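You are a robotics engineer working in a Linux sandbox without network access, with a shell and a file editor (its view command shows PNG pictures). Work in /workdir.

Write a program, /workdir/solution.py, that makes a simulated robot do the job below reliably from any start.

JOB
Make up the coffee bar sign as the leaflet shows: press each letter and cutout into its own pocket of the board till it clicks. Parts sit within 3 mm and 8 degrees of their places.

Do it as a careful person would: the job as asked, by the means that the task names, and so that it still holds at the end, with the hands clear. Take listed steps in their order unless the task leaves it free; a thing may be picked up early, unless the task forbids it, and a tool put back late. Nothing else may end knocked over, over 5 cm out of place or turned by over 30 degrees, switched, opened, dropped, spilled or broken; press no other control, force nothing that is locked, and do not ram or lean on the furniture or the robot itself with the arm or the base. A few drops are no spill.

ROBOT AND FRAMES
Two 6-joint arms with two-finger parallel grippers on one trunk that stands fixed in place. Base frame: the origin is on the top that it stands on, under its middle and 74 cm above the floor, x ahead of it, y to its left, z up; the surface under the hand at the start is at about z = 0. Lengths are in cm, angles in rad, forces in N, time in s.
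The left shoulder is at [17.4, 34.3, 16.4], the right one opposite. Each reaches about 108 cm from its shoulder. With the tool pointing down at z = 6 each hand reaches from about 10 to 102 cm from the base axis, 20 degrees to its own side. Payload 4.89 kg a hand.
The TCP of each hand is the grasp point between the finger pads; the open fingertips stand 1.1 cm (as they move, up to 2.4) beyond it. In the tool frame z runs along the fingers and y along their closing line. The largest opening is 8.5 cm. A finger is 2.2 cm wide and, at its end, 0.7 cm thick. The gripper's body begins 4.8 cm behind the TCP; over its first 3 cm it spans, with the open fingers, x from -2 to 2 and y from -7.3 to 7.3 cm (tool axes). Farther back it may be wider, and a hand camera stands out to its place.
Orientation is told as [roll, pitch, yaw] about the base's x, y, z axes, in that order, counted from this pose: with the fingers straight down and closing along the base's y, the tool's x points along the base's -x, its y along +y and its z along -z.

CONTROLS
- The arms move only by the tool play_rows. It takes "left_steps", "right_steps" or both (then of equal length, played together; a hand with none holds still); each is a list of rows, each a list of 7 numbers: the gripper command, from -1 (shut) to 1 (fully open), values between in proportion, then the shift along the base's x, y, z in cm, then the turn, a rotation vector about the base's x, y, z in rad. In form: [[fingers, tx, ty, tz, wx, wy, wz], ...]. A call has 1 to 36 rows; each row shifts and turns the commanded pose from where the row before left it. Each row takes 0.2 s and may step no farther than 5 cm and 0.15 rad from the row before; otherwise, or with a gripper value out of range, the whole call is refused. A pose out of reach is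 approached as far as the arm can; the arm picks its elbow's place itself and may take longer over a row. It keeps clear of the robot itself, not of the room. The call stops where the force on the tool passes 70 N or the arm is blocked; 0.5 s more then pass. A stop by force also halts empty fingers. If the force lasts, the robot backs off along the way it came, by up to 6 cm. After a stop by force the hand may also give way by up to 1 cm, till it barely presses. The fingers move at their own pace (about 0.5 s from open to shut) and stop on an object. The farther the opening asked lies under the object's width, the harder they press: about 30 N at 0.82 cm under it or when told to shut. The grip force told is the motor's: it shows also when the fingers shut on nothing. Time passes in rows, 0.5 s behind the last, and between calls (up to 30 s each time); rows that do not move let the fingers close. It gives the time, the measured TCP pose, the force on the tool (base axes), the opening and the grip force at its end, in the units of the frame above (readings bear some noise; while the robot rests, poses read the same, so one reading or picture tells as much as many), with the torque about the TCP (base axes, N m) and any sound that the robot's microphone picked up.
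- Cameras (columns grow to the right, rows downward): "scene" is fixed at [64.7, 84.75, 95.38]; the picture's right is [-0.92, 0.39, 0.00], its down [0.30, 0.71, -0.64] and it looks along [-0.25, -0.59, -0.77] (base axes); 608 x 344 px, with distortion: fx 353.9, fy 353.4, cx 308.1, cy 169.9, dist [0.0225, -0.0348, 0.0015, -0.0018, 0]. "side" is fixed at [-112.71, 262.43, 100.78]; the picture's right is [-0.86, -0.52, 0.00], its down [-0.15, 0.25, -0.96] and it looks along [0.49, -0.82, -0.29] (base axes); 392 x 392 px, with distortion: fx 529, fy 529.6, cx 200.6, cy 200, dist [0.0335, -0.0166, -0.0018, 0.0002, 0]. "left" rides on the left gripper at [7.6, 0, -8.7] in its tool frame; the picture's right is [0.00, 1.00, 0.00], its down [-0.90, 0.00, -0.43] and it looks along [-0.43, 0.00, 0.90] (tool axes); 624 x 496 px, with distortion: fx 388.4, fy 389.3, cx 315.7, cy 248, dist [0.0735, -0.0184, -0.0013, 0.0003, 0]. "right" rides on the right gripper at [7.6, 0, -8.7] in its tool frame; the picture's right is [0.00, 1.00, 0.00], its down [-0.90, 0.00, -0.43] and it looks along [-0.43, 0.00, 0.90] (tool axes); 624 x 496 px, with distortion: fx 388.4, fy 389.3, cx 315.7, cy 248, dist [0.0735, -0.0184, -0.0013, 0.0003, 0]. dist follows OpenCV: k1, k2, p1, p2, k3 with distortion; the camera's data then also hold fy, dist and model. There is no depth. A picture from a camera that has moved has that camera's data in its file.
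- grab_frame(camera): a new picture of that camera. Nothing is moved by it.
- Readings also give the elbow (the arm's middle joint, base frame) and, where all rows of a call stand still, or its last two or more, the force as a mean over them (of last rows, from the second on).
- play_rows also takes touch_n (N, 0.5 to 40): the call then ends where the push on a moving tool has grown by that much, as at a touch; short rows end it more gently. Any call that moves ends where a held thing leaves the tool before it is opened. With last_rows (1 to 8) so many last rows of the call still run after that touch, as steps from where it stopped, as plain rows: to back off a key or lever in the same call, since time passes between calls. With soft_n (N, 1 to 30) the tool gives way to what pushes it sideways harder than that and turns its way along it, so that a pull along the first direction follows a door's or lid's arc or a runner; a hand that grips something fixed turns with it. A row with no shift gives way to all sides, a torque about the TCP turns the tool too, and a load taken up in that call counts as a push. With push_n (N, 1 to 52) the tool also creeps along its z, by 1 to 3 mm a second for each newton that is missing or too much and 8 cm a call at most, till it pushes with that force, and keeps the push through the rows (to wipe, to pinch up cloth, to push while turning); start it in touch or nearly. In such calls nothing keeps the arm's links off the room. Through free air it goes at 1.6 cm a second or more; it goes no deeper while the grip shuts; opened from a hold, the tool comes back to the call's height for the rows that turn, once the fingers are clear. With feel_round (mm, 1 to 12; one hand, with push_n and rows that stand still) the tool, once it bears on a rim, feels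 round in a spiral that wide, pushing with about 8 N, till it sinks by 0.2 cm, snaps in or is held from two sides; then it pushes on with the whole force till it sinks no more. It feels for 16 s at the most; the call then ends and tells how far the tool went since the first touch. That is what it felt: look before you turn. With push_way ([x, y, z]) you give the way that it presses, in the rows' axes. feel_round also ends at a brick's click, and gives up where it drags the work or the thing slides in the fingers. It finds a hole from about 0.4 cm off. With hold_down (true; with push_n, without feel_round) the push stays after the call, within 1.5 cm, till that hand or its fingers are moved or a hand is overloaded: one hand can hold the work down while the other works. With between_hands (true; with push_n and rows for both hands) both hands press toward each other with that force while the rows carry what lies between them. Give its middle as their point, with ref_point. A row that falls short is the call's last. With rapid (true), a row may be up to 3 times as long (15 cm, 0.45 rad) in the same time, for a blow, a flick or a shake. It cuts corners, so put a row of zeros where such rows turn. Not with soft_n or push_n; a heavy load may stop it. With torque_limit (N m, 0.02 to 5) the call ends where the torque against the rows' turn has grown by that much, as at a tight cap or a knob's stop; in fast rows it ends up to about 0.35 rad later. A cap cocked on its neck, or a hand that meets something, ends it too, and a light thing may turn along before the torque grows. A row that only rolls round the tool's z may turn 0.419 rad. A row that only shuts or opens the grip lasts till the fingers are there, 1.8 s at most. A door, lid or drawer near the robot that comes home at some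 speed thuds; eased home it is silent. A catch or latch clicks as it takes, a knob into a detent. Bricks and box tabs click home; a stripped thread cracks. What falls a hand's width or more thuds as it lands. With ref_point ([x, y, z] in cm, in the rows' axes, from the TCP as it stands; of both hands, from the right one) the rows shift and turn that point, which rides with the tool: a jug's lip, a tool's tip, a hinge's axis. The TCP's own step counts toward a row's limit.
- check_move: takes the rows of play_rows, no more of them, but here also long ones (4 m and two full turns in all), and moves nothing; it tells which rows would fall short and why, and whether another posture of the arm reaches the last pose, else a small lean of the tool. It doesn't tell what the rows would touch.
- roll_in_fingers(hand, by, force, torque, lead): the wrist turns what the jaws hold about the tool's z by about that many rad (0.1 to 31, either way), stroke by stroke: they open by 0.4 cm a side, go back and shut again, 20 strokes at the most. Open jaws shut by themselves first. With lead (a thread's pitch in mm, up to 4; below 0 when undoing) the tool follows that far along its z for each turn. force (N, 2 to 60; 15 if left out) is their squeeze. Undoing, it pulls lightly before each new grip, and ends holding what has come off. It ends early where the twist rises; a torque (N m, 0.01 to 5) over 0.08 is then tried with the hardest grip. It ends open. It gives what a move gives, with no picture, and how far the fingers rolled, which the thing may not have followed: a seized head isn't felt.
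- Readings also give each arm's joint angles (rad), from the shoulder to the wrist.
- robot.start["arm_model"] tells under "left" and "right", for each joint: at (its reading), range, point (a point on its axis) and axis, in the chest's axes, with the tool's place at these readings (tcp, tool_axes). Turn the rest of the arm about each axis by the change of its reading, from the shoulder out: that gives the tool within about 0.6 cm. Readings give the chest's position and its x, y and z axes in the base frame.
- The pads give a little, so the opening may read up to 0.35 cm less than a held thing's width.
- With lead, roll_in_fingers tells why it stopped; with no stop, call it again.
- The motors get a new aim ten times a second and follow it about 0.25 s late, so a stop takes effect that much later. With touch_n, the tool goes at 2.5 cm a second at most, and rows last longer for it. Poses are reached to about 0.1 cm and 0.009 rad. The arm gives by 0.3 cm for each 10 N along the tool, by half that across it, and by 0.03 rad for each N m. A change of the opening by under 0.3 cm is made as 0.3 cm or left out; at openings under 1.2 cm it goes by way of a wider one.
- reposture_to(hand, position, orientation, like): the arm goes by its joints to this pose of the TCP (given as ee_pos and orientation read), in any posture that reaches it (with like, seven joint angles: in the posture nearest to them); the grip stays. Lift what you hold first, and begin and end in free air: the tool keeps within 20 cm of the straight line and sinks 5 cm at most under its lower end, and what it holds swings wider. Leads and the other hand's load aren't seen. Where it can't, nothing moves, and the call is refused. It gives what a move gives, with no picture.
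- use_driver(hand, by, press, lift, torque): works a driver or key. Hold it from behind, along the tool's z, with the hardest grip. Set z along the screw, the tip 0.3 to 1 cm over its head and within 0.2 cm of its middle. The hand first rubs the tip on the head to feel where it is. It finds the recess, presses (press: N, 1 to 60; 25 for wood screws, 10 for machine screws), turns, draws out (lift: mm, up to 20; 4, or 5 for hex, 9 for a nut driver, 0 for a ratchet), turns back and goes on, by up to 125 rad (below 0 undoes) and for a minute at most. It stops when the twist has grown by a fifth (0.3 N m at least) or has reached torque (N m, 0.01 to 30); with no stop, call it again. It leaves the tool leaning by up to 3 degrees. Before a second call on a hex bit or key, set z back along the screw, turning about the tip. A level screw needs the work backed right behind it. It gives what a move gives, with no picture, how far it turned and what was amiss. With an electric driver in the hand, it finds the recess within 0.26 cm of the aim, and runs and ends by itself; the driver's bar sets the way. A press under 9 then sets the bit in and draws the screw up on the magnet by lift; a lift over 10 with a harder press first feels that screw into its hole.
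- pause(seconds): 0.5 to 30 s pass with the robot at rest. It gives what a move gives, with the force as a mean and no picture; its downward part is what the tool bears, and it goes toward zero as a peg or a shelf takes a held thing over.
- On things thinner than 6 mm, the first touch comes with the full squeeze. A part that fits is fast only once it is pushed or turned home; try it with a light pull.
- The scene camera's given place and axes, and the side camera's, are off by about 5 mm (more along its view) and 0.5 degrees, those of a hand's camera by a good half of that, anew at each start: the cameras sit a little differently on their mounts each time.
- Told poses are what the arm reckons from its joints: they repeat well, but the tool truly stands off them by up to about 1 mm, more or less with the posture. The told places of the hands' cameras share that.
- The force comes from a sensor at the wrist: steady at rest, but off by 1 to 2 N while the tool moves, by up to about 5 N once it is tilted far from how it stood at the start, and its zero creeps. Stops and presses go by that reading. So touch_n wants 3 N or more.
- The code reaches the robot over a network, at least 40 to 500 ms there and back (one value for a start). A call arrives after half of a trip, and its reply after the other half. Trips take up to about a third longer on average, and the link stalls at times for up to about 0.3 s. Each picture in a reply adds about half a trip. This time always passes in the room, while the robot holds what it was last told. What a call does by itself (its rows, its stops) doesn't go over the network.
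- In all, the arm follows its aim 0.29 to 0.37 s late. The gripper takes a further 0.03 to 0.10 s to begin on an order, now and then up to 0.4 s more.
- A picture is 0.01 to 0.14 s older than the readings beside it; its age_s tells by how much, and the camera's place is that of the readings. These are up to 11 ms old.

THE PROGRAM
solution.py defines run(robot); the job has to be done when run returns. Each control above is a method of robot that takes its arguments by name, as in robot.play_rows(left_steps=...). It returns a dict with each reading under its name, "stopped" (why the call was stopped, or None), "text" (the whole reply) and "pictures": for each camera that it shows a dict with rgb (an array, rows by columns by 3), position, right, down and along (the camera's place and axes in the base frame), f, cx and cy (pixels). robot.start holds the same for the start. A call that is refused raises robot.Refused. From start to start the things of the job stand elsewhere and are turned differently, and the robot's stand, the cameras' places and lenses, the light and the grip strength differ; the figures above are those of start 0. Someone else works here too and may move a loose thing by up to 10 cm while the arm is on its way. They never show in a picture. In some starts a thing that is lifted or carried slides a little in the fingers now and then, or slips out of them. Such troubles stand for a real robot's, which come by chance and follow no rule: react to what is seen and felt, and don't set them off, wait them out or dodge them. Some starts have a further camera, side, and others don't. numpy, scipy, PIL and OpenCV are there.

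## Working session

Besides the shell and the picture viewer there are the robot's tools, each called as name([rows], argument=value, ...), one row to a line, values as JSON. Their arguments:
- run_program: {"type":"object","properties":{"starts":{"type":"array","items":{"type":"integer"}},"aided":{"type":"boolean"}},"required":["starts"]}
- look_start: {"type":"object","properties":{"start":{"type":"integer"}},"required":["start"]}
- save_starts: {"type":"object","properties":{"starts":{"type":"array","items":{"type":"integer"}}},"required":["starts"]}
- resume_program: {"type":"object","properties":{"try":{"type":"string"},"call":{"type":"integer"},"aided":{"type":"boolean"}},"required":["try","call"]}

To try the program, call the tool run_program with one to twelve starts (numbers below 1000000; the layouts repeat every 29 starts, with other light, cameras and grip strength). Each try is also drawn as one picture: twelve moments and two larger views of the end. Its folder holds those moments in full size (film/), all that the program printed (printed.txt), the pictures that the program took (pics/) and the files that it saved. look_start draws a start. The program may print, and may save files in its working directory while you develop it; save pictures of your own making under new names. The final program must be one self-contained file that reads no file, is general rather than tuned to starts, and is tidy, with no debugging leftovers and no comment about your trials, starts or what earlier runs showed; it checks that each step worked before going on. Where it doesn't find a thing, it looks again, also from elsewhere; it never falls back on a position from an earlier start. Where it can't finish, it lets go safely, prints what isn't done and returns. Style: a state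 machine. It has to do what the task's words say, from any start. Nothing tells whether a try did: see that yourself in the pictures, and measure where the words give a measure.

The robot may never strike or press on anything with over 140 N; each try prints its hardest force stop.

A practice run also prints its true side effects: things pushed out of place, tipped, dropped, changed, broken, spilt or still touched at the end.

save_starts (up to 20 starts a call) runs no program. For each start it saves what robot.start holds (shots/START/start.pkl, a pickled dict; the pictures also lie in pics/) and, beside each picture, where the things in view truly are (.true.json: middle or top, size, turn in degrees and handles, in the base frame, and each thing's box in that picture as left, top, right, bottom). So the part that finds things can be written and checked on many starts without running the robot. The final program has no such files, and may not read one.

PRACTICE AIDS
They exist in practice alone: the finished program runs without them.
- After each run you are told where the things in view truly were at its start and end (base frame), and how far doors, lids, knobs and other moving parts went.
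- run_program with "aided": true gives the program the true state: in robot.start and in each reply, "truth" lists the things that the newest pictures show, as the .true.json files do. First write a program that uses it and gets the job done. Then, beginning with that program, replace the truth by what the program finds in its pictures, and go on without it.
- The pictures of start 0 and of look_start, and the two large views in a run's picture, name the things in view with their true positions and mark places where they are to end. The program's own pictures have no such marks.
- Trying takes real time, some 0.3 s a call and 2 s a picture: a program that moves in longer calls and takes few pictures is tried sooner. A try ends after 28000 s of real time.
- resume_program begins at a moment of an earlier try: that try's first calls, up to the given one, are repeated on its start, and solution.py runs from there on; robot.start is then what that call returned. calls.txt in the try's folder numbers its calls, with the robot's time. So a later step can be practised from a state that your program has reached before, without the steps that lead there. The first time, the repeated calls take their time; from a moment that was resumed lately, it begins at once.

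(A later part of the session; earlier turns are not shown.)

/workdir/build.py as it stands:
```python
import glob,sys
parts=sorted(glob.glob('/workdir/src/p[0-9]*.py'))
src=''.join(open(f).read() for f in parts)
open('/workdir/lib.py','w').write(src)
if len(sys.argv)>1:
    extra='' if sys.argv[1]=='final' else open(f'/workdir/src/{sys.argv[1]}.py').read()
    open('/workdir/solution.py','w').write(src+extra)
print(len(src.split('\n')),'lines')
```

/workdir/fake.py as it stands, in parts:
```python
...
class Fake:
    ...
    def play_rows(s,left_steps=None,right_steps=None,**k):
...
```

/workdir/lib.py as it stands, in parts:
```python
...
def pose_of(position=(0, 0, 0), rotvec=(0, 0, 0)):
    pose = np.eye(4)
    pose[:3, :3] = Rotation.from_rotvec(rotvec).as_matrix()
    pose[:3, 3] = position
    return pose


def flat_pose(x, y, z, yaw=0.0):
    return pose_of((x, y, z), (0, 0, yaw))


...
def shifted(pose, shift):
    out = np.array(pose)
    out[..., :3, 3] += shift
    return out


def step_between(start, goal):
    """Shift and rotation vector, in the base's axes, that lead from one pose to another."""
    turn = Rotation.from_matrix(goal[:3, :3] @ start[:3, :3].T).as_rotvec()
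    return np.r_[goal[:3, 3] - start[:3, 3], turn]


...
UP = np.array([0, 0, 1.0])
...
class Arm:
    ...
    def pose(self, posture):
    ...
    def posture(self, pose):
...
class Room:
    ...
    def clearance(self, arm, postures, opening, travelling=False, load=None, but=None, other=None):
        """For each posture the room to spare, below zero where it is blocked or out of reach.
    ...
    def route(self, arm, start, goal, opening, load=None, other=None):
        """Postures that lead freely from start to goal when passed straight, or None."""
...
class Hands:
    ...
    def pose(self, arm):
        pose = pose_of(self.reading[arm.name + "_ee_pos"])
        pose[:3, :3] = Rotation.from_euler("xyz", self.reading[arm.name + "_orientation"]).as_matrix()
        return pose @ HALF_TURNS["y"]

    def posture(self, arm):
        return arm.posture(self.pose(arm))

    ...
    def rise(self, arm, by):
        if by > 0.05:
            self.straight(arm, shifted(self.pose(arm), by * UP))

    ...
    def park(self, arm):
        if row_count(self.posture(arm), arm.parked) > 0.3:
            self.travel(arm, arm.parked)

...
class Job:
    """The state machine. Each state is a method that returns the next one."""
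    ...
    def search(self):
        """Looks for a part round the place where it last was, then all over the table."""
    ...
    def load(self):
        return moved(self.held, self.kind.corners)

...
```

View /workdir/runs/010_start119/film.png

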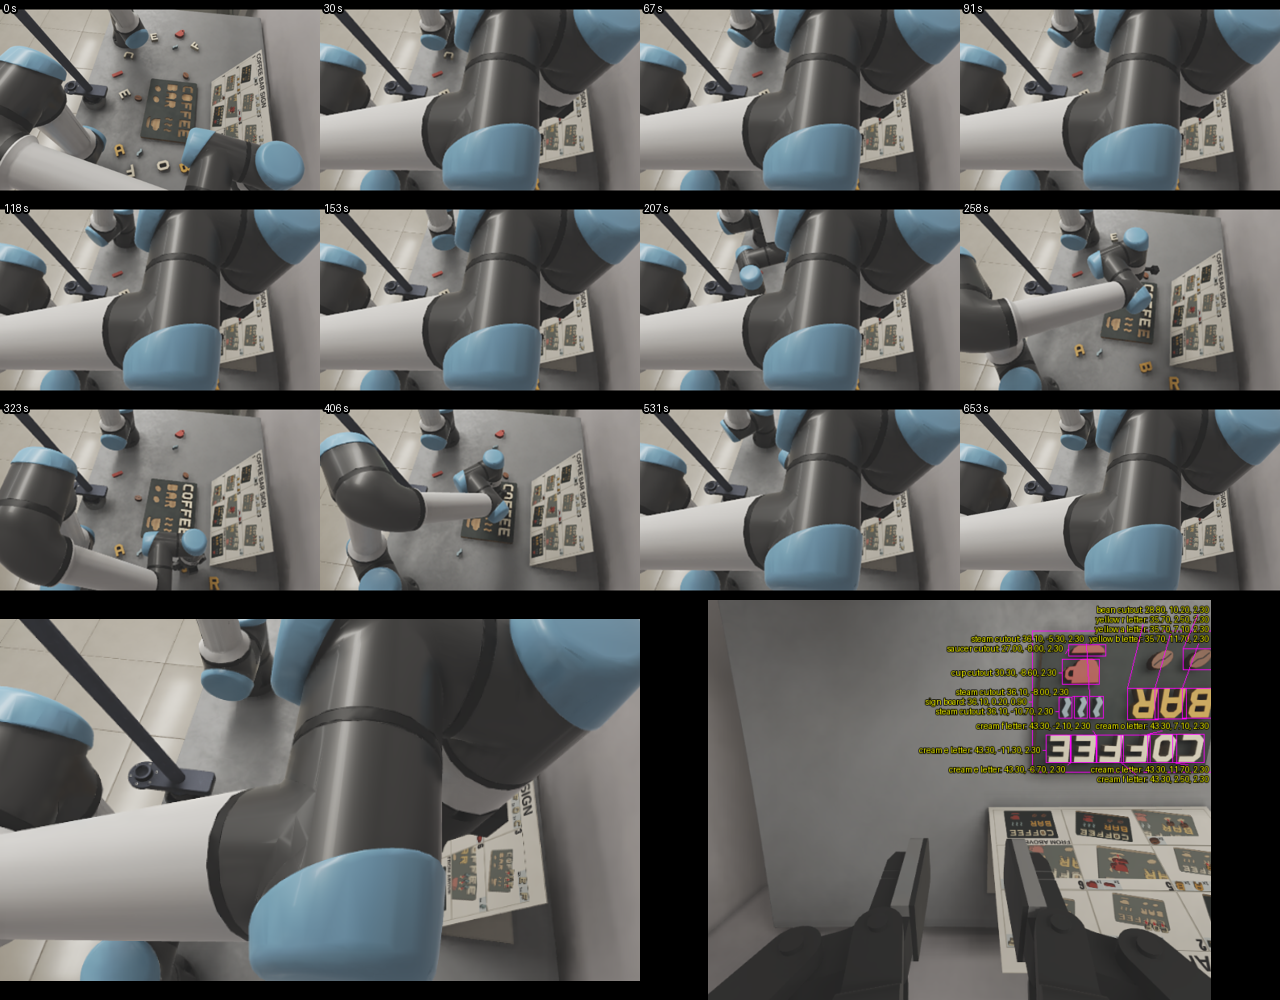

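```bash
cd /workdir; head -c 14000 runs/010_start119/log.txt
```

```text
survey [0 C] cpu=1
   play l n=2  t=1.6 at [43.9, 52.51, 37.98] F=[-0.5, -0.2, -0.5] op=8.52  
   play r n=4  t=3.1 at [56.72, -37.38, 37.97] F=[0.0, 0.6, -0.2] op=8.52  
   play r n=6  t=5.1 at [44.03, -28.62, 52.03] F=[0.1, -0.2, 0.3] op=8.52  
   play l n=17  t=9.3 at [33.03, 7.26, 35.92] F=[-0.4, 0.5, 0.1] op=8.52  
   look #1 left
      fit_board [-0.071, 0.008, 0.138, 0.002, -0.004, -0.022] 0.87 812
      fit_board [-0.071, 0.008, 0.138, 0.002, -0.004, 0.038] 0.87 812
      fit_board [-0.072, 0.008, 0.138, 0.002, -0.003, -0.082] 0.87 812
      fit_board [-0.072, 0.008, 0.138, 0.002, -0.004, 0.098] 0.87 812
   play l n=8  t=12.3 at [57.8, 5.92, 45.33] F=[-0.1, 0.3, -0.1] op=8.52  
   look #2 left
      find_leaflet [55.0, -2.2] 0.01 0.53
      note_parts steam:0.89@[26.0, -21.9] steam:0.83@[31.7, -38.2] bean:0.80@[20.5, 4.1] E:0.89@[13.6, 5.3] F:0.87@[23.5, -30.1] saucer:0.73@[7.3, 16.8]z[0.0, 1.0, 0.0, 0.6] B:0.85@[46.0, -25.3] A:0.74@[17.4, -22.0]
      note_parts steam:0.80@[25.6, -21.9] O:0.87@[36.1, -26.0] B:0.86@[45.6, -25.4] R:0.82@[57.0, -30.0]
   play l n=10  t=21.9 at [60.05, 28.57, 36.01] F=[-1.6, 0.2, -0.8] op=8.52  
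   look #3 left
      note_parts bean:0.81@[41.2, 19.9] F:0.82@[45.0, 40.3]
   play l n=6  t=24.6 at [44.01, 28.59, 51.98] F=[-1.0, 0.4, -1.1] op=8.52  
   play r n=6  t=26.6 at [50.04, -41.61, 36.0] F=[0.2, 0.3, 1.2] op=8.52  
   look #4 right
      note_parts steam:0.78@[30.8, -38.1] O:0.95@[35.9, -25.8] B:0.78@[45.5, -25.3] R:0.66@[57.1, -30.2]
   play r n=6  t=29.9 at [44.01, -28.61, 52.0] F=[0.3, 0.0, 0.4] op=8.52  
   play l n=8  t=32.3 at [48.16, 54.7, 36.03] F=[-3.8, -0.7, -1.5] op=8.52  
   look #5 left
      note_parts steam:0.88@[34.0, 38.0] bean:0.81@[41.4, 19.7] C:0.74@[10.0, 28.5] E:0.86@[21.3, 43.5] F:0.87@[45.3, 40.1] cup:0.85@[36.1, 48.4]
choose [0 C] cpu=12
approach [0 C] cpu=12
calibrate [0 C] cpu=12
   play l n=18  t=38.8 at [36.43, 0.72, 18.02] F=[0.1, 0.5, 0.3] op=8.52  
   look #6 left
      fit_board [-0.332, 0.004, 0.038, 0.0, 0.0, -0.001] 0.90 712
   play l n=18  t=43.5 at [36.35, 0.38, 18.02] F=[0.2, 0.4, 0.3] op=8.52  
   look #7 left
      fit_board [-0.516, 0.262, 0.025, -0.0, 0.001, -0.001] 0.37 312
   play l n=32  t=50.9 at [36.6, 0.41, 18.02] F=[-0.3, 0.1, -0.3] op=8.52  
   look #8 left
      fit_board [0.255, -0.569, 0.036, -0.002, 0.001, -0.001] 0.92 740
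   play l n=7  t=53.3 at [36.63, 0.62, 17.96] F=[-0.3, 0.5, -0.3] op=8.52  
   look #9 left
      fit_board [0.177, -0.186, 0.07, -0.002, -0.002, -0.001] 0.90 762
      fit_mount [0.128, 0.387, 0.245, -0.001, -0.001, -0.001] board [36.2, 0.03]
approach [0 C] cpu=13
   play l n=11  t=56.9 at [10.04, 27.2, 9.76] F=[0.5, 1.3, -0.3] op=6.64  
   look #10 left
      note_parts E:0.70@[21.7, 43.8] C:0.93@[10.5, 28.8]
approach [0 C] cpu=14
take [0 C] cpu=15 w=4.8 op=6.6 pocket=None tilt=35
   play l n=15 {'touch_n': 6} t=61.9 at [10.35, 27.53, 2.6] F=[0.3, 1.4, -0.3] op=6.64  
   look #11 left
      near fit [0.001, 0.035, -0.021, 0.0, -0.008, -0.002] 0.97 99
   play l n=1  t=63.9 at [10.35, 27.53, 2.6] F=[0.2, 1.1, -0.3] op=4.8  
carry [0 C] cpu=15
   play l n=3  t=65.3 at [10.39, 27.45, 7.19] F=[0.2, 1.9, -1.0] op=4.8  
   play l n=6  t=67.2 at [30.7, 26.03, 7.02] F=[-1.6, 1.4, -1.8] op=4.8  
set_down [0 C] cpu=15
   look #12 left
      near fit [-0.014, 0.032, -0.009, 0.004, 0.012, -0.005] 0.96 83
      fit_held [0.023, 0.004, 0.028, 0.004, 0.01, 0.009]
      note_parts steam:0.86@[34.3, 38.2]
   play l n=13 {'touch_n': 4} t=71.2 at [30.51, 25.82, 2.72] F=[-1.3, 1.6, -1.7] op=4.8  
   play l n=1  t=72.3 at [30.51, 25.82, 2.72] F=[-1.4, 1.4, -1.4] op=5.6  
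   play l n=2  t=73.5 at [30.52, 25.84, 6.63] F=[-1.6, 1.3, -1.9] op=5.6  
approach [0 C] cpu=15
   play l n=6  t=75.6 at [30.0, 26.86, 10.08] F=[-0.1, 0.2, -0.7] op=6.6  
   look #13 left
      note_parts steam:0.82@[34.3, 38.3] bean:0.67@[41.7, 20.0] C:0.92@[29.9, 27.1]
approach [0 C] cpu=16
take [0 C] cpu=16 w=4.8 op=6.6 pocket=0 tilt=0
   play l n=16 {'touch_n': 6} t=80.4 at [29.95, 27.03, 3.08] F=[0.1, 0.6, 0.1] op=6.6  
   look #14 left
      near fit [0.005, -0.024, -0.023, -0.002, 0.001, -0.002] 0.92 124
   play l n=1  t=82.4 at [29.95, 27.03, 3.09] F=[0.1, 0.5, 0.0] op=4.8  
carry [0 C] cpu=16
   play l n=3  t=83.7 at [29.94, 27.04, 7.63] F=[0.2, 0.4, -0.1] op=4.8  
   play l n=6  t=85.7 at [43.36, 11.42, 7.47] F=[-0.2, 0.6, -0.4] op=4.8  
align [0 C] cpu=16
   look #15 left
      near fit [0.044, 0.111, 0.007, -0.001, -0.005, -0.002] 0.84 96
      fit_held [0.111, 0.045, -0.008, -0.005, -0.001, 0.002]
      fit_board [0.009, 0.012, 0.037, 0.001, 0.0, -0.0] 0.85 230
insert [0 C] cpu=16
   play l n=6 {'touch_n': 6} t=87.9 at [43.34, 11.57, 5.16] F=[0.0, 0.4, -0.3] op=4.8 off [0.02, 0.131, 0.72, 0.003, 0.008, -0.003]  
   play l n=1  t=88.8 at [43.29, 11.31, 5.27] F=[-0.2, 0.2, -0.4] op=4.8 off [-0.03, -0.129, 0.83, 0.005, -0.001, -0.003]  
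   play l n=1  t=89.8 at [43.34, 11.52, 5.26] F=[-0.4, 0.1, -0.6] op=4.8 off [0.02, 0.081, 0.82, -0.006, -0.003, 0.007]  
   play l n=1  t=90.7 at [43.34, 11.4, 5.28] F=[0.0, 0.4, -0.3] op=4.8 off [0.02, -0.039, 0.84, 0.003, -0.001, -0.004]  
   play l n=10 {'touch_n': 4} t=93.1 at [43.32, 11.42, 4.52] F=[0.0, 0.1, 0.8] op=4.8 off [-0.0, -0.019, 0.08, 0.003, -0.001, -0.002] stopped in row 9 (left hand): the force on the tool changed by as much as was asked; the commanded pose now lies on the row's line, as far along as the tool got 
   play l n=4 {'push_n': 22.0, 'push_way': [0, 0, -1]} t=94.7 at [43.31, 11.45, 4.38] F=[-5.2, 3.4, 20.7] op=4.8 off [-0.01, 0.011, -0.06, 0.003, -0.002, -0.005]  snap
   play l n=1  t=95.6 at [43.31, 11.46, 4.38] F=[0.0, 1.0, 0.5] op=4.8 off [-0.01, 0.021, -0.06, 0.001, -0.001, -0.005]  
release [0 C] cpu=16
   play l n=1  t=96.7 at [43.31, 11.46, 4.38] F=[0.4, 0.2, 0.0] op=5.68  
   play l n=2  t=97.9 at [43.29, 11.46, 6.41] F=[0.0, -0.1, -0.5] op=5.68  
choose [0 C] cpu=16
approach [1 O] cpu=16
   play l n=10  t=100.7 at [35.9, -25.86, 10.08] F=[0.1, 0.5, -0.2] op=6.6  
   look #16 left
      note_parts steam:0.79@[25.7, -22.3] F:0.82@[23.2, -30.5] O:0.93@[36.3, -26.3] B:0.76@[45.8, -25.8]
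approach [1 O] cpu=17
take [1 O] cpu=17 w=4.8 op=6.6 pocket=1 tilt=1
   play l n=15 {'touch_n': 6} t=105.1 at [36.37, -26.29, 3.14] F=[0.0, 0.1, -0.1] op=6.6  
   look #17 left
      near fit [0.025, -0.008, -0.036, 0.0, -0.0, 0.002] 0.89 123
   play l n=1  t=107.5 at [36.37, -26.29, 3.14] F=[0.2, 0.5, -0.1] op=4.8  
carry [1 O] cpu=17
   play l n=3  t=108.9 at [36.36, -26.3, 7.66] F=[0.2, 0.0, -0.1] op=4.8  
   play l n=9  t=111.4 at [43.36, 6.99, 7.45] F=[0.0, 0.1, -0.6] op=4.8  
align [1 O] cpu=17
   look #18 left
      near fit [0.089, 0.064, 0.034, -0.002, -0.004, 0.002] 0.88 106
      fit_held [0.064, 0.09, -0.034, -0.004, -0.002, -0.002]
      fit_board [-0.011, -0.002, 0.033, -0.0, 0.0, -0.0] 0.85 310
insert [1 O] cpu=17
   play l n=6 {'touch_n': 6} t=113.6 at [43.38, 6.87, 5.32] F=[0.2, 0.2, 0.0] op=4.8 off [0.055, 0.002, 0.834, -0.003, 0.001, 0.002]  
   play l n=1  t=114.6 at [43.28, 6.85, 5.3] F=[0.1, 0.2, -0.1] op=4.8 off [-0.045, -0.018, 0.814, 0.006, 0.001, -0.007]  
   play l n=1  t=115.5 at [43.27, 6.85, 5.3] F=[0.0, 0.3, -0.2] op=4.8 off [-0.055, -0.018, 0.814, -0.003, 0.001, 0.002]  
   play l n=1  t=116.5 at [43.36, 6.86, 5.29] F=[-0.1, 0.3, -0.3] op=4.8 off [0.035, -0.008, 0.804, -0.003, 0.001, 0.002]  
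   play l n=10 {'touch_n': 4} t=118.3 at [43.39, 6.88, 4.84] F=[-0.5, 0.6, 0.1] op=4.8 off [0.065, 0.012, 0.354, -0.003, 0.001, 0.002] stopped in row 6 (left hand): the force on the tool changed by as much as was asked; the commanded pose now lies on the row's line, as far along as the tool got 
   play l n=4 {'push_n': 22.0, 'push_way': [0, 0, -1]} t=119.8 at [43.33, 6.86, 4.29] F=[-6.8, 0.1, 18.0] op=4.8 off [0.005, -0.008, -0.196, -0.001, 0.001, 0.002]  snap
   play l n=1  t=120.8 at [43.33, 6.87, 4.29] F=[-0.4, -2.4, 3.2] op=4.8 off [0.005, 0.002, -0.196, -0.001, 0.001, 0.002]  
release [1 O] cpu=17
   play l n=1  t=122.3 at [43.33, 6.86, 4.29] F=[0.1, 0.5, 0.2] op=5.6  
   play l n=2  t=123.5 at [43.38, 6.98, 6.42] F=[0.0, 0.2, -0.6] op=5.64  
choose [1 O] cpu=17
approach [2 F] cpu=17
   play l n=11  t=126.5 at [23.99, -30.23, 9.93] F=[0.2, 0.3, 0.1] op=6.6  
   look #19 left
      note_parts steam:0.81@[25.7, -22.2] steam:0.77@[31.4, -38.4] F:0.88@[23.3, -30.4]
approach [2 F] cpu=18
take [2 F] cpu=18 w=4.8 op=6.6 pocket=2 tilt=1
   play l n=15 {'touch_n': 6} t=131.0 at [24.13, -30.1, 3.13] F=[-0.2, 0.2, 0.1] op=6.6  
   look #20 left
      near fit [-0.047, 0.025, -0.008, -0.001, 0.005, -0.003] 0.88 106
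   play l n=1  t=132.9 at [24.13, -30.1, 3.15] F=[0.2, 0.1, 0.1] op=4.8  
carry [2 F] cpu=18
   play l n=3  t=134.3 at [24.13, -30.12, 7.76] F=[-0.1, 0.0, -0.8] op=4.8  
   play l n=10  t=137.1 at [43.38, 3.3, 7.47] F=[0.4, 0.1, -0.5] op=4.8  
align [2 F] cpu=18
   look #21 left
      near fit [0.088, -0.013, 0.024, 0.036, -0.003, -0.005] 0.83 87
      fit_held [-0.013, 0.088, -0.025, -0.003, 0.036, 0.005]
      fit_board [0.006, 0.023, 0.041, -0.0, 0.001, -0.0] 0.84 332
insert [2 F] cpu=18
   play l n=6 {'touch_n': 6} t=139.2 at [43.34, 3.35, 5.22] F=[0.3, 0.2, -0.4] op=4.8 off [-0.003, -0.073, 0.766, -0.001, -0.005, -0.003]  
   play l n=1  t=140.2 at [43.32, 3.44, 5.26] F=[0.0, 0.4, -0.1] op=4.8 off [-0.023, 0.017, 0.806, -0.003, 0.004, 0.006]  
   play l n=10 {'touch_n': 4} t=142.6 at [43.33, 3.41, 4.58] F=[0.0, -0.4, 1.1] op=4.8 off [-0.013, -0.013, 0.126, -0.003, 0.004, 0.006] stopped in row 9 (left hand): the force on the tool changed by as much as was asked; the commanded pose now lies on the row's line, as far along as the tool got 
   play l n=4 {'push_n': 22.0, 'push_way': [0, 0, -1]} t=144.1 at [43.33, 3.4, 4.34] F=[-3.9, -0.3, 19.0] op=4.8 off [-0.013, -0.023, -0.114, -0.005, 0.002, 0.006]  snap
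   play l n=1  t=145.1 at [43.32, 3.41, 4.35] F=[0.8, -2.3, 3.3] op=4.8 off [-0.023, -0.013, -0.104, -0.003, 0.002, 0.005]  
release [2 F] cpu=18
   play l n=1  t=146.6 at [43.32, 3.41, 4.34] F=[0.4, 0.3, 0.1] op=5.68  
   play l n=2  t=147.8 at [43.33, 3.48, 6.39] F=[0.4, 0.2, -0.3] op=5.68  
choose [2 F] cpu=18
approach [3 F] cpu=18
   play l n=20  t=152.6 at [44.87, 39.36, 9.98] F=[0.6, 0.4, -0.4] op=6.6  
   look #22 left
      note_parts steam:0.77@[34.3, 38.3] F:0.91@[45.5, 40.5] cup:0.81@[36.3, 48.7]
approach [3 F] cpu=18
take [3 F] cpu=19 w=4.8 op=6.6 pocket=3 tilt=1
   play l n=14 {'touch_n': 6} t=156.7 at [45.05, 39.66, 3.11] F=[0.3, 0.2, -0.2] op=6.6  
   look #23 left
      near fit [0.013, 0.054, -0.04, 0.003, -0.007, 0.002] 0.93 113
   play l n=1  t=158.9 at [45.05, 39.66, 3.1] F=[0.2, 0.2, 0.1] op=4.8  
carry [3 F] cpu=19
   play l n=3  t=160.3 at [45.05, 39.68, 7.7] F=[0.4, 0.3, -0.6] op=4.8  
   play l n=20  t=165.0 at [43.38, -1.31, 7.48] F=[0.6, 0.3, -0.7] op=4.8  
align [3 F] cpu=19
   look #24 left
      near fit [0.022, 0.147, 0.027, -0.005, 0.001, 0.0] 0.80 83
      fit_held [0.147, 0.022, -0.026, 0.001, -0.005, -0.0]
      fit_board [-0.016, 0.007, 0.019, -0.001, -0.001, 0.0] 0.84 301
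insert [3 F] cpu=19
   play l n=6 {'touch_n': 6} t=167.4 at [43.35, -1.44, 5.3] F=[-0.1, -0.1, -0.7] op=4.8 off [0.024, -0.042, 0.797, -0.004, 0.008, 0.003]  
   play l n=1  t=168.4 at [43.31, -1.35, 5.29] F=[0.2, 0.3, -0.1] op=4.8 off [-0.016, 0.048, 0.787, -0.002, -0.007, 0.003]  
   play l n=1  t=169.3 at [43.33, -1.44, 5.26] F=[0.0, -0.2, -0.3] op=4.8 off [0.004, -0.042, 0.757, 0.005, 0.002, -0.004]  
   play l n=1  t=170.2 at [43.32, -1.36, 5.36] F=[0.6, 0.4, -1.0] op=4.8 off [-0.006, 0.038, 0.857, -0.006, 0.001, -0.004]  
   play l n=10 {'touch_n': 4} t=172.3 at [43.32, -1.43, 4.75] F=[0.6, -0.7, -1.2] op=4.8 off [-0.006, -0.032, 0.247, -0.006, -0.001, -0.004] stopped in row 7 (left hand): the force on the tool changed by as much as was asked; the commanded pose now lies on the row's line, as far along as the tool got 
   play l n=4 {'push_n': 22.0, 'push_way': [0, 0, -1]} t=174.2 at [43.34, -1.47, 4.2] F=[-4.2, 0.5, 18.5] op=4.8 off [0.014, -0.072, -0.303, -0.004, -0.003, -0.003]  snap
   play l n=1  t=175.1 at [43.33, -1.47, 4.2] F=[0.0, -3.2, 3.2] op=4.8 off [0.004, -0.072, -0.303, -0.002, -0.003, -0.003]  
release [3 F] cpu=19
   play l n=1  t=176.7 at [43.33, -1.46, 4.19] F=[0.3, 0.2, -0.1] op=5.68  
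   play l n=2  t=177.8 at [43.35, -1.37, 6.47] F=[0.0, 0.6, -0.3] op=5.68  
choose [3 F] cpu=19
approach [4 E] cpu=19
   play l n=8  t=180.9 at [14.7, 6.22, 10.18] F=[0.2, 0.2, -0.5] op=5.4  
   look #25 left
      note_parts bean:0.84@[20.3, 3.6] E:0.87@[13.5, 5.0] saucer:0.79@[7.0, 16.4]z[0.0, 1.0, 0.0, 0.4]
approach [4 E] cpu=20
take [4 E] cpu=21 w=3.6 op=5.4 pocket=None tilt=0
   play l n=15 {'touch_n': 6} t=186.3 at [14.62, 5.77, 3.3] F=[0.6, 0.4, 0.1] op=5.4  
   look #26 left
      near fit [-0.034, -0.007, -0.041, -0.003, 0.003, 0.001] 0.93 137
   play l n=1  t=188.3 at [14.63, 5.77, 3.32] F=[0.2, 0.5, 0.2] op=3.6  
carry [4 E] cpu=21
   play l n=3  t=189.6 at [14.62, 5.82, 7.86] F=[-0.1, 0.1, -0.5] op=3.6  
   play l n=4  t=191.2 at [16.17, -5.29, 7.56] F=[0.1, 0.5, -0.8] op=3.6  
set_down [4 E] cpu=21
   look #27 left
      near fit [-0.004, -0.138, -0.049, 0.004, 0.004, 0.01] 0.89 120
      fit_held [-0.073, 0.117, 0.048, 0.006, -0.001, -0.01]
      note_parts 
   play l n=13 {'touch_n': 4} t=195.0 at [16.29, -5.2, 3.46] F=[0.6, 0.4, -0.1] op=3.6  
   play l n=1  t=196.2 at [16.29, -5.2, 3.46] F=[0.7, 0.2, -0.1] op=4.39  
   play l n=2  t=197.3 at [16.29, -5.21, 6.71] F=[0.4, 0.3, -0.1] op=4.39  
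approach [4 E] cpu=22
   play l n=13  t=200.8 at [14.87, -5.75, 10.07] F=[0.2, 0.0, -0.7] op=6.6  
   look #28 left
      note_parts steam:0.67@[25.9, -22.4] bean:0.79@[20.3, 3.7] E:0.91@[15.1, -6.0] A:0.80@[17.2, -22.4]
approach [4 E] cpu=22
take [4 E] cpu=23 w=4.8 op=6.6 pocket=4 tilt=1
   play l n=15 {'touch_n': 6} t=205.4 at [15.0, -5.78, 3.07] F=[0.1, 0.1, 0.2] op=6.6  
   look #29 left
      near fit [0.011, -0.007, -0.004, -0.012, -0.005, 0.001] 0.89 137
   pl
```

```bash
cd /workdir && L=runs/010_start119/log.txt; grep -n -B7 -A3 SETBACK $L | cut -c1-900; grep -A1 "n=10 {'touch_n': 4}" $L | grep -v '^--' | sed 's/stopped in row.*/STOP/' | cut -c1-200; tail -22 $L | cut -c1-200
```

```text
231-approach [5 E] cpu=23
232-   play l n=38  t=231.2 at [22.09, 43.94, 9.83] F=[-0.8, 0.2, -1.1] op=6.6  
233-   look #31 left
234-      note_parts E:0.85@[21.7, 43.9]
235-approach [5 E] cpu=24
236-take [5 E] cpu=24 w=4.8 op=6.6 pocket=None tilt=15
237-   play l n=15 {'touch_n': 6} t=235.5 at [22.02, 44.03, 3.92] F=[-1.7, 0.1, -0.8] op=6.6  
238:!!! SETBACK E the left arm fell short of its goal
239-choose [5 E] cpu=24
240-approach [5 E] cpu=24
241-calibrate [5 E] cpu=24
--
254-approach [5 E] cpu=25
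255-   play r n=13  t=262.4 at [22.14, 42.58, 10.26] F=[-0.2, -0.3, 0.6] op=5.4  
256-   look #35 right
257-      note_parts steam:0.83@[34.3, 38.1] E:0.89@[21.7, 43.8]
258-approach [5 E] cpu=26
259-take [5 E] cpu=26 w=3.6 op=5.4 pocket=None tilt=0
260-   play r n=16 {'touch_n': 6} t=267.2 at [22.15, 42.49, 3.91] F=[-0.2, 0.3, 0.2] op=5.4  
261:!!! SETBACK E the right arm fell short of its goal
262-choose [5 E] cpu=26
263-approach [5 E] cpu=26
264-   play r n=2  t=268.8 at [22.14, 42.49, 6.59] F=[0.5, 0.4, -0.4] op=5.4  
   play l n=10 {'touch_n': 4} t=93.1 at [43.32, 11.42, 4.52] F=[0.0, 0.1, 0.8] op=4.8 off [-0.0, -0.019, 0.08, 0.003, -0.001, -0.002] STOP
   play l n=4 {'push_n': 22.0, 'push_way': [0, 0, -1]} t=94.7 at [43.31, 11.45, 4.38] F=[-5.2, 3.4, 20.7] op=4.8 off [-0.01, 0.011, -0.06, 0.003, -0.002, -0.005]  snap
   play l n=10 {'touch_n': 4} t=118.3 at [43.39, 6.88, 4.84] F=[-0.5, 0.6, 0.1] op=4.8 off [0.065, 0.012, 0.354, -0.003, 0.001, 0.002] STOP
   play l n=4 {'push_n': 22.0, 'push_way': [0, 0, -1]} t=119.8 at [43.33, 6.86, 4.29] F=[-6.8, 0.1, 18.0] op=4.8 off [0.005, -0.008, -0.196, -0.001, 0.001, 0.002]  snap
   play l n=10 {'touch_n': 4} t=142.6 at [43.33, 3.41, 4.58] F=[0.0, -0.4, 1.1] op=4.8 off [-0.013, -0.013, 0.126, -0.003, 0.004, 0.006] STOP
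   play l n=4 {'push_n': 22.0, 'push_way': [0, 0, -1]} t=144.1 at [43.33, 3.4, 4.34] F=[-3.9, -0.3, 19.0] op=4.8 off [-0.013, -0.023, -0.114, -0.005, 0.002, 0.006]  snap
   play l n=10 {'touch_n': 4} t=172.3 at [43.32, -1.43, 4.75] F=[0.6, -0.7, -1.2] op=4.8 off [-0.006, -0.032, 0.247, -0.006, -0.001, -0.004] STOP
   play l n=4 {'push_n': 22.0, 'push_way': [0, 0, -1]} t=174.2 at [43.34, -1.47, 4.2] F=[-4.2, 0.5, 18.5] op=4.8 off [0.014, -0.072, -0.303, -0.004, -0.003, -0.003]  snap
   play l n=10 {'touch_n': 4} t=215.9 at [43.41, -6.69, 4.57] F=[0.0, 0.0, 0.8] op=4.8 off [0.022, -0.032, 0.127, 0.003, 0.003, -0.0] STOP
   play l n=4 {'push_n': 22.0, 'push_way': [0, 0, -1]} t=217.5 at [43.37, -6.71, 4.35] F=[-4.2, 4.5, 19.5] op=4.8 off [-0.018, -0.052, -0.093, 0.003, 0.003, -0.0]  snap
   play r n=10 {'touch_n': 4} t=310.3 at [43.29, -11.33, 4.57] F=[-0.3, 0.5, 1.4] op=4.8 off [0.016, -0.007, 0.127, -0.001, -0.006, 0.0] STOP
   play r n=4 {'push_n': 22.0, 'push_way': [0, 0, -1]} t=311.8 at [43.26, -11.33, 4.42] F=[-4.9, -1.6, 19.7] op=4.8 off [-0.014, -0.007, -0.023, -0.003, -0.005, 0.0]  snap
   play r n=10 {'touch_n': 4} t=334.6 at [35.63, 11.66, 4.72] F=[-0.3, -0.2, 0.7] op=4.8 off [-0.054, -0.046, 0.229, 0.001, 0.004, -0.002] STOP
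   play r n=4 {'push_n': 22.0, 'push_way': [0, 0, -1]} t=336.1 at [35.68, 11.71, 4.32] F=[-3.7, -5.3, 20.2] op=4.8 off [-0.004, 0.004, -0.171, -0.002, 0.001, -0.002]  snap
   play r n=10 {'touch_n': 4} t=380.8 at [35.69, 6.96, 4.72] F=[0.7, 0.5, 0.4] op=4.8 off [-0.05, 0.016, 0.342, -0.005, 0.002, 0.005] STOP
   play r n=4 {'push_n': 22.0, 'push_way': [0, 0, -1]} t=382.3 at [35.7, 6.93, 4.19] F=[-3.2, -2.4, 13.5] op=4.8 off [-0.04, -0.014, -0.188, -0.007, -0.003, 0.007]  snap
   play r n=10 {'touch_n': 4} t=408.2 at [35.73, 3.08, 4.63] F=[0.0, 0.6, 0.9] op=4.8 off [0.014, 0.033, 0.272, -0.006, 0.003, -0.001] STOP
   play r n=4 {'push_n': 22.0, 'push_way': [0, 0, -1]} t=409.7 at [35.74, 3.08, 4.21] F=[-3.5, -3.8, 18.4] op=4.8 off [0.024, 0.033, -0.148, -0.004, 0.001, 0.003]  
   play l n=10 {'touch_n': 4} t=450.6 at [30.38, -8.15, 4.85] F=[0.3, -0.2, -0.5] op=3.8 off [0.045, -0.063, 0.29, 0.002, -0.002, 0.003] STOP
   play l n=4 {'push_n': 22.0, 'push_way': [0, 0, -1]} t=452.2 at [30.33, -8.19, 4.39] F=[-2.8, 1.2, 19.5] op=3.8 off [-0.005, -0.103, -0.17, -0.003, 0.001, 0.002]  snap
   play l n=10 {'touch_n': 4} t=500.1 at [27.54, -8.04, 4.55] F=[0.0, 0.1, -0.3] op=5.6 off [-0.044, -0.028, 0.249, 0.003, -0.001, -0.001] STOP
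   play l n=4 {'push_n': 22.0, 'push_way': [0, 0, -1]} t=501.6 at [27.5, -8.03, 3.82] F=[-4.0, 2.1, 14.7] op=5.6 off [-0.084, -0.018, -0.481, 0.001, -0.002, -0.001]  
   play l n=10 {'touch_n': 4} t=535.3 at [36.22, -5.19, 4.67] F=[0.5, -0.4, 0.4] op=3.64 off [-0.001, -0.026, 0.028, -0.004, -0.004, -0.001] STOP
   play l n=4 {'push_n': 22.0, 'push_way': [0, 0, -1]} t=536.8 at [36.21, -5.25, 4.26] F=[-3.4, 1.1, 15.4] op=3.64 off [-0.011, -0.086, -0.382, -0.007, -0.005, 0.001]  snap
   play l n=10 {'touch_n': 4} t=559.1 at [36.2, -8.08, 4.78] F=[0.9, -0.5, 1.3] op=3.64 off [-0.034, -0.029, 0.111, 0.003, -0.002, -0.003] STOP
   play l n=4 {'push_n': 22.0, 'push_way': [0, 0, -1]} t=560.6 at [36.24, -8.11, 4.35] F=[-2.2, 0.0, 14.8] op=3.64 off [0.006, -0.059, -0.319, 0.0, -0.004, -0.0]  snap
   play l n=10 {'touch_n': 4} t=585.3 at [36.25, -10.74, 4.69] F=[0.0, -0.3, 0.4] op=3.64 off [-0.001, -0.02, 0.109, 0.005, -0.005, 0.005] STOP
   play l n=4 {'push_n': 22.0, 'push_way': [0, 0, -1]} t=586.9 at [36.22, -10.8, 4.28] F=[-2.7, 0.6, 15.1] op=3.64 off [-0.031, -0.08, -0.301, 0.003, -0.005, 0.007]  snap
   play l n=10 {'touch_n': 4} t=612.1 at [28.83, 10.1, 5.06] F=[0.4, 0.0, 0.0] op=2.44 off [-0.033, -0.078, 0.307, 0.0, -0.003, -0.002] STOP
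   play l n=4 {'push_n': 22.0, 'push_way': [0, 0, -1]} t=613.6 at [28.89, 10.12, 4.5] F=[-2.8, 2.4, 16.3] op=2.44 off [0.027, -0.058, -0.253, -0.001, -0.004, -0.002]  snap
   play l n=10 {'touch_n': 4} t=635.9 at [28.96, 4.06, 4.98] F=[0.2, -1.2, -0.5] op=2.44 off [0.005, -0.045, 0.192, 0.002, -0.002, -0.001] STOP
   play l n=4 {'push_n': 22.0, 'push_way': [0, 0, -1]} t=637.5 at [29.01, 4.0, 4.38] F=[-3.3, 0.2, 16.1] op=2.44 off [0.055, -0.105, -0.408, -0.004, 0.003, 0.003]  snap
      fit_board [-0.066, 0.006, -0.002, -0.0, -0.001, 0.001] 0.90 160
insert [15 bean] cpu=40
   play l n=6 {'touch_n': 6} t=631.0 at [28.89, 4.09, 5.57] F=[0.1, -0.4, -0.3] op=2.44 off [-0.065, -0.015, 0.782, 0.003, -0.0, -0.001]  
   play l n=1  t=632.0 at [28.88, 4.11, 5.55] F=[0.0, -0.1, -0.4] op=2.44 off [-0.075, 0.005, 0.762, -0.006, -0.001, -0.001]  
   play l n=1  t=632.9 at [29.0, 4.1, 5.64] F=[0.3, -0.4, -0.6] op=2.44 off [0.045, -0.005, 0.852, 0.003, -0.0, -0.001]  
   play l n=1  t=633.8 at [28.99, 4.11, 5.54] F=[0.1, -0.3, -0.4] op=2.44 off [0.035, 0.005, 0.752, 0.003, -0.0, -0.001]  
   play l n=10 {'touch_n': 4} t=635.9 at [28.96, 4.06, 4.98] F=[0.2, -1.2, -0.5] op=2.44 off [0.005, -0.045, 0.192, 0.002, -0.002, -0.001] stopped in row 7 (left hand): the force on the tool changed b
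   play l n=4 {'push_n': 22.0, 'push_way': [0, 0, -1]} t=637.5 at [29.01, 4.0, 4.38] F=[-3.3, 0.2, 16.1] op=2.44 off [0.055, -0.105, -0.408, -0.004, 0.003, 0.003]  snap
   play l n=1  t=638.4 at [29.01, 4.01, 4.38] F=[0.1, -2.9, 0.3] op=2.44 off [0.055, -0.095, -0.408, -0.004, 0.003, 0.003]  
release [15 bean] cpu=40
   play l n=1  t=639.5 at [29.0, 4.12, 4.35] F=[0.5, -0.1, -0.3] op=3.31  
   play l n=2  t=640.7 at [28.93, 4.11, 6.87] F=[-0.4, -0.1, -0.7] op=3.31  
choose [15 bean] cpu=40
inspect [15 bean] cpu=40
   play l n=5  t=642.4 at [35.13, 1.49, 22.86] F=[0.1, 0.3, -0.7] op=8.52  
   look #79 left
      fit_board [0.001, -0.017, -0.001, -0.001, 0.0, -0.001] 0.89 673
   play l n=18  t=647.0 at [37.96, 0.28, 22.82] F=[-0.1, -0.3, -0.3] op=8.52  
   look #80 left
      fit_board [-0.013, -0.032, 0.012, -0.002, -0.001, -0.0] 0.90 713
finish [15 bean] cpu=40
   play l n=24  t=652.8 at [44.02, 28.63, 51.99] F=[-1.0, -0.1, -1.3] op=8.48  
```

```bash
cd /workdir && L=runs/010_start119/log.txt; awk '/^approach \[10 saucer/{p=1} /^approach \[11/{p=0} p' $L | sed 's/stopped in row.*/STOP/' | cut -c1-190;  grep -A7 "^press_home \[8" $L | cut -c1-190; ls runs/010_start119; sed -n '135,145p' runs/010_start119/calls.txt | cut -c1-300; grep -n "23[15]\.[25]" runs/010_start119/calls.txt | cut -c1-400
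```

```text
approach [10 saucer] cpu=33
   play l n=10  t=458.8 at [7.89, 15.11, 9.39] F=[-2.0, 1.2, -3.0] op=7.4  
   look #57 left
      note_parts saucer:0.69@[7.1, 16.3]z[0.0, 1.0, -0.0, 0.5]
approach [10 saucer] cpu=34
take [10 saucer] cpu=34 w=5.6 op=7.4 pocket=None tilt=55
   play l n=15 {'touch_n': 6} t=463.2 at [8.1, 14.99, 2.56] F=[-2.2, 1.1, -3.1] op=7.4  
   look #58 left
      near fit [-0.059, 0.065, -0.151, 0.003, 0.001, -0.003] 0.90 80
   play l n=1  t=465.2 at [8.1, 14.99, 2.58] F=[-2.4, 1.1, -3.0] op=5.6  
carry [10 saucer] cpu=34
   play l n=3  t=466.6 at [8.08, 15.03, 7.26] F=[-2.3, 1.4, -3.1] op=5.6  
   play l n=17  t=470.9 at [10.05, 12.21, 6.96] F=[3.1, -0.4, 1.7] op=5.6  
set_down [10 saucer] cpu=34
   look #59 left
      near fit [0.014, 0.111, -0.175, -0.005, -0.033, 0.01] 0.80 71
      fit_held [0.088, 0.112, 0.152, -0.002, -0.033, -0.011]
      note_parts steam:0.54@[34.2, 38.4] bean:0.68@[41.8, 20.2]
   play l n=13 {'touch_n': 4} t=474.6 at [9.83, 12.18, 2.95] F=[2.9, -0.8, 1.3] op=5.6  
   play l n=1  t=475.8 at [9.83, 12.18, 2.95] F=[2.9, -0.5, 1.4] op=6.44  
   play l n=2  t=476.9 at [9.82, 12.22, 6.44] F=[3.0, -0.3, 1.2] op=6.44  
approach [10 saucer] cpu=35
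   play l n=6  t=478.9 at [11.54, 12.28, 9.95] F=[-0.3, 0.3, -0.7] op=7.44  
   look #60 left
      note_parts saucer:0.91@[11.9, 12.2]
approach [10 saucer] cpu=35
take [10 saucer] cpu=35 w=5.6 op=7.4 pocket=10 tilt=1
   play l n=16 {'touch_n': 6} t=483.4 at [11.51, 12.12, 2.78] F=[0.4, 0.2, -0.1] op=7.44  
   look #61 left
      near fit [0.04, 0.056, -0.025, 0.0, -0.005, 0.001] 0.93 83
   play l n=1  t=485.8 at [11.52, 12.12, 2.77] F=[0.5, 0.4, 0.1] op=5.6  
carry [10 saucer] cpu=35
   play l n=3  t=487.1 at [11.53, 12.12, 7.48] F=[0.5, -0.4, -0.4] op=5.6  
   play l n=24  t=492.7 at [27.55, -8.0, 7.25] F=[-0.1, 0.6, -0.7] op=5.6  
align [10 saucer] cpu=35
   look #62 left
      near fit [0.009, 0.163, -0.031, -0.0, -0.012, -0.003] 0.74 61
      fit_held [0.01, -0.163, 0.031, -0.001, 0.012, 0.003]
      fit_board [0.002, 0.018, -0.004, -0.001, -0.001, 0.001] 0.80 120
insert [10 saucer] cpu=35
   play l n=6 {'touch_n': 6} t=495.0 at [27.53, -8.02, 5.07] F=[-0.2, 0.4, -0.3] op=5.6 off [-0.054, -0.008, 0.769, 0.005, -0.001, -0.003]  
   play l n=1  t=496.0 at [27.62, -8.01, 5.16] F=[0.1, 0.1, -0.3] op=5.6 off [0.036, 0.002, 0.859, -0.004, -0.002, -0.003]  
   play l n=1  t=496.9 at [27.64, -8.0, 5.06] F=[0.3, 0.2, -0.7] op=5.6 off [0.056, 0.012, 0.759, -0.003, 0.005, 0.004]  
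   play l n=1  t=497.9 at [27.5, -8.03, 5.1] F=[-0.1, 0.6, -0.8] op=5.6 off [-0.084, -0.018, 0.799, 0.003, -0.001, -0.001]  
   play l n=10 {'touch_n': 4} t=500.1 at [27.54, -8.04, 4.55] F=[0.0, 0.1, -0.3] op=5.6 off [-0.044, -0.028, 0.249, 0.003, -0.001, -0.001] STOP
   play l n=4 {'push_n': 22.0, 'push_way': [0, 0, -1]} t=501.6 at [27.5, -8.03, 3.82] F=[-4.0, 2.1, 14.7] op=5.6 off [-0.084, -0.018, -0.481, 0.001, -0.002, -0.001]  
   play l n=1  t=502.6 at [27.48, -8.05, 3.93] F=[-1.1, 0.6, 4.0] op=5.6 off [-0.104, -0.038, -0.371, 0.003, -0.002, -0.001]  
release [10 saucer] cpu=35
   play l n=1  t=504.1 at [27.47, -8.05, 3.94] F=[0.4, 0.0, -0.9] op=6.44  
   play l n=2  t=505.3 at [27.46, -7.99, 6.08] F=[0.0, -0.1, -0.7] op=6.44  
press_home [10 saucer] cpu=35
   play l n=1  t=507.0 at [27.56, -7.98, 6.74] F=[0.5, 0.0, -0.4] op=3.83  
   play l n=2  t=508.2 at [27.57, -7.96, 7.52] F=[-0.2, -0.2, -0.8] op=3.83  
   play l n=13 {'touch_n': 4} t=511.3 at [27.54, -7.98, 5.61] F=[0.4, 0.0, 0.3] op=3.87 STOP
   play l n=6 {'push_n': 32.0, 'push_way': [0, 0, -1]} t=513.9 at [27.58, -8.12, 5.48] F=[-3.8, 2.6, 28.6] op=3.72  snap
   play l n=1  t=514.9 at [27.58, -8.08, 5.51] F=[-0.6, -0.6, 5.6] op=3.6  
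   play l n=1  t=515.8 at [27.53, -7.97, 5.48] F=[-1.3, -0.9, 1.7] op=3.83 STOP
       time_s: 515.8 | left_ee_pos: [27.53, -7.97, 5.48] | left_orientation: [0.004, 0.005, -3.138] | left_force: [-1.3, -0.9, 1.7] | left_ft_torque: [0.03, 0.03, 0.02] | left_opening: 3.83 
   play l n=2  t=517.0 at [27.54, -7.96, 7.45] F=[0.7, -0.2, -0.3] op=3.87  
choose [10 saucer] cpu=36
press_home [8 R] cpu=32
   play r n=1  t=414.7 at [35.73, 3.06, 6.84] F=[0.7, 0.0, -0.3] op=3.0  
   play r n=2  t=415.9 at [35.7, 3.17, 7.62] F=[0.4, 0.1, 0.0] op=3.0  
   play r n=13 {'touch_n': 4} t=419.0 at [35.66, 3.17, 5.66] F=[0.4, 0.5, 0.8] op=3.0 stopped in row 13 (right hand): the force on the tool changed by as much as was asked; the commanded pos
   play r n=6 {'push_n': 32.0, 'push_way': [0, 0, -1]} t=421.6 at [35.81, 3.24, 5.53] F=[-4.0, -2.6, 30.7] op=2.76  snap
   play r n=1  t=422.6 at [35.79, 3.22, 5.55] F=[1.5, 1.9, 5.3] op=2.6  
   play r n=1  t=423.6 at [35.68, 3.19, 5.53] F=[1.7, -0.4, 2.7] op=2.96 stopped in row 1 (right hand): the held thing left the tool; the commanded pose is now the measured one 
       time_s: 423.6 | left_ee_pos: [43.97, 28.61, 51.9] | left_orientation: [-0.004, 0.199, 0.0] | left_force: [-1.0, 0.6, -1.4] | left_ft_torque: [-0.09, -0.08, 0.0] | left_opening: 6.6 | 
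calls.txt
film
film.png
log.txt
pics
printed.txt
shots.pkl
solution.py
135 251.0 s play_rows
136 251.1 s grab_frame
137 258.4 s play_rows
138 258.5 s grab_frame
139 262.4 s play_rows
140 262.5 s grab_frame
141 267.2 s play_rows
142 268.8 s play_rows
143 275.1 s play_rows
144 275.1 s grab_frame
145 279.9 s play_rows
128:128 231.2 s play_rows
130:130 235.5 s play_rows
```

```bash
cd /workdir && cat > src/dev_probe.py <<'E'


def run(robot):
    print(robot.check_move(left_steps=[[0.5,0,0,-1,0,0,0]]*9)['text'][:900])
    print(robot.check_move(left_steps=[[0.5,0,0,-7,0,0,0],[0.5,0,0,7,0,0,0]]))
    r=robot.play_rows(left_steps=[[0.5,0,0,-.47,0,0,0]]*15,touch_n=6)
    print(r['text'][-700:]); print({k:v for k,v in r.items() if k not in ('text','pictures')}.keys())
E
python build.py dev_probe; python - <<'E'
import pickle
m=pickle.load(open('/workdir/shots/3/start.pkl','rb'))['arm_model']; print(m['left']['point'][0], m['right']['point'][0])
m=pickle.load(open('/workdir/shots/32/start.pkl','rb'))['arm_model']; print(m['left']['point'][0], m['right']['point'][0])
E
```

```text
1805 lines
[6.0, 42.0, 0.0] [6.0, -42.0, 0.0]
[6.0, 42.0, 0.0] [6.0, -42.0, 0.0]
```

resume_program(try="010_start119", call=129)

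```text
start 119: the program ran to its end; ended at 235 s after 3 calls; force stops 0; side effects: none; picture: runs/011_start119/film.png
truly, at the start (base frame, cm): sign board middle [36.0, 0.0, 0.9], turned -90.0 degrees; cream c letter middle [10.4, 28.9, 1.0], turned -94.0 degrees; cream o letter middle [36.1, -26.3, 1.0], turned 112.0 degrees; cream f letter middle [23.1, -30.5, 1.0], turned -159.0 degrees; cream f letter middle [45.4, 40.3, 1.0], turned 59.0 degrees; cream e letter middle [21.6, 43.8, 1.0], turned 20.0 degrees; cream e letter middle [13.3, 4.9, 1.0], turned -51.0 degrees; yellow b letter middle [45.5, -25.8, 1.0], turned -68.0 degrees; yellow a letter middle [17.0, -22.4, 1.0], turned 28.0 degrees; yellow r letter middle [57.0, -30.5, 1.0], turned 7.0 degrees; cup cutout middle [36.3, 48.5, 1.0], turned 51.0 degrees; saucer cutout middle [6.9, 16.4, 0.6], turned 35.0 degrees; steam cutout middle [25.6, -22.3, 1.0], turned 157.0 degrees; steam cutout middle [31.2, -38.5, 1.0], turned 139.0 degrees; steam cutout middle [34.2, 38.2, 1.0], turned -47.0 degrees; bean cutout middle [41.5, 19.9, 1.0], turned 101.0 degrees
truly, at the end (base frame, cm): sign board middle [36.1, 0.0, 0.9], turned -90.0 degrees; cream c letter middle [43.3, 11.5, 2.3], turned -90.0 degrees; cream o letter middle [43.3, 6.9, 2.3], turned 90.0 degrees; cream f letter middle [43.3, 2.3, 2.3], turned -89.0 degrees; cream f letter middle [43.3, -2.3, 2.3], turned -91.0 degrees; cream e letter middle [21.6, 43.8, 1.0], turned 20.0 degrees; cream e letter middle [43.3, -6.9, 2.3], turned -90.0 degrees; yellow b letter middle [45.5, -25.8, 1.0], turned -68.0 degrees; yellow a letter middle [17.0, -22.4, 1.0], turned 28.0 degrees; yellow r letter middle [57.0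, -30.5, 1.0], turned 7.0 degrees; cup cutout middle [36.3, 48.5, 1.0], turned 51.0 degrees; saucer cutout middle [6.9, 16.4, 0.6], turned 35.0 degrees; steam cutout middle [25.6, -22.3, 1.0], turned 157.0 degrees; steam cutout middle [31.2, -38.5, 1.0], turned 139.0 degrees; steam cutout middle [34.2, 38.2, 1.0], turned -47.0 degrees; bean cutout middle [41.5, 19.9, 1.0], turned 101.0 degrees
left hand would fall short: row 7, 8, 9 (row 7: the arm would meet the robot's body; short by 0.9 cm and 0.0 rad; no clear posture reaches the last pose from here; it does with the tool turned by [0.227, -0.105, -0.052] rad about the base axes)
{'stopped': None, 'text': "left hand would fall short: row 1 (row 1: the arm would meet the robot's body; short by 0.9 cm and 0.0 rad; another posture of the arm reaches the last pose)", 'left hand would fall short': "row 1 (row 1: the arm would meet the robot's body; short by 0.9 cm and 0.0 rad; another posture of the arm reaches the last pose)", 'pictures': {}}
.2
left_joint angles: [-0.815, -0.607, 0.0, 2.77, 1.929, 1.698, 2.702]
left_elbow: [-10.1, 23.91, 51.32]
left hand out of reach, approached as far as the arm can: row 14 (row 14: the arm would meet the robot's body; short by 0.5 cm and 0.0 rad)
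right_ee_pos: [44.02, -28.59, 52.02]
right_orientation: [-0.003, 0.197, -0.007]
right_force: [0.5, -0.2, 0.3]
right_ft_torque: [0.02, 0.04, -0.02]
right_opening: 8.52
right_grasp_force: 0.1
right_joint angles: [0.002, -0.033, 0.0, 1.103, 0.873, 1.573, 0.009]
right_elbow: [4.6, -41.3, 58.92]
left joints allow a turn about the tool's z of: [0.349, -0.349]
chest position: [0.02, 0.01, 16.39]
chest axes: [[1.0, 0.0, 0.0], [0.0, 1.0, 0.0], [0.0, 0.0, 1.0]]
dict_keys(['stopped', 'time_s', 'left_ee_pos', 'left_orientation', 'left_force', 'left_ft_torque', 'left_opening', 'left_grasp_force', 'left_joint angles', 'left_elbow', 'left hand out of reach, approached as far as the arm can', 'right_ee_pos', 'right_orientation', 'right_force', 'right_ft_torque', 'right_opening', 'right_grasp_force', 'right_joint angles', 'right_elbow', "left joints allow a turn about the tool's z of", 'chest position', 'chest axes'])
```

```bash
cd /workdir && cat > src/dev_probe.py <<'E'


def run(robot):
    import re, pickle
    job = Job(robot); hands = job.hands; room = job.room; L, R = room.arms
    room.right_wall = -75
    for a in room.arms: hands.rise(a, 38 - hands.pose(a)[2, 3])
    hands.park(L); hands.park(R)
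    out = []
    rng = np.random.default_rng(0)
    def probe(arm, poses, opening):
        start = hands.pose(arm); seq = [start] + poses
        rows = [[2 * opening / 8.5 - 1, *map(float, step_between(a, b))] for a, b in zip(seq, seq[1:])]
        t = robot.check_move(**{arm.name + '_steps': rows})['text']
        m = re.search(r'fall short: row ([\d, ]+)', t)
        return ([int(k) - 1 for k in m.group(1).replace(',', ' ').split()] if m else []), t
    n = 0
    while n < 260:
        arm = room.arms[rng.integers(2)]
        c = [L.base, R.base, np.zeros(3)][rng.integers(3)]
        ang = rng.uniform(-1.7, 1.7); r = rng.uniform(10, 22)
        P = flat_pose(c[0] + r * np.cos(ang), c[1] + r * np.sin(ang), 2.9, rng.uniform(-3.14, 3.14)) @ pose_of(rotvec=(0, np.pi + np.radians(rng.choice([0, 0, 0, 15, -15, 35, -35, 55])), 0))
        op = rng.choice([4.3, 6.6])
        hs = [25, 14, 10, 7, 5, 4, 3, 2, 1, 0]
        post = arm.posture(np.array([shifted(P, h * UP) for h in hs]))
        sp = room.clearance(arm, post, op)
        if sp[3:].min() < -1.0: continue
        way = room.route(arm, hands.posture(arm), post[3], op)
        if way is None: continue
        pre = [arm.pose(a + s * (b - a)) for a, b in zip(way, way[1:]) for s in np.linspace(0, 1, 7)[1:]]
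        try: bad, t = probe(arm, pre + [shifted(P, h * UP) for h in hs[4:]], op)
        except robot.Refused as e: print(e); continue
        out.append((arm.name, P, op, len(pre), bad, t, sp)); n += 1
    pickle.dump(out, open('probe.pkl', 'wb'))
    print(sum(bool(o[4]) for o in out), len(out))
E
python build.py dev_probe
```

```text
1805 lines
```

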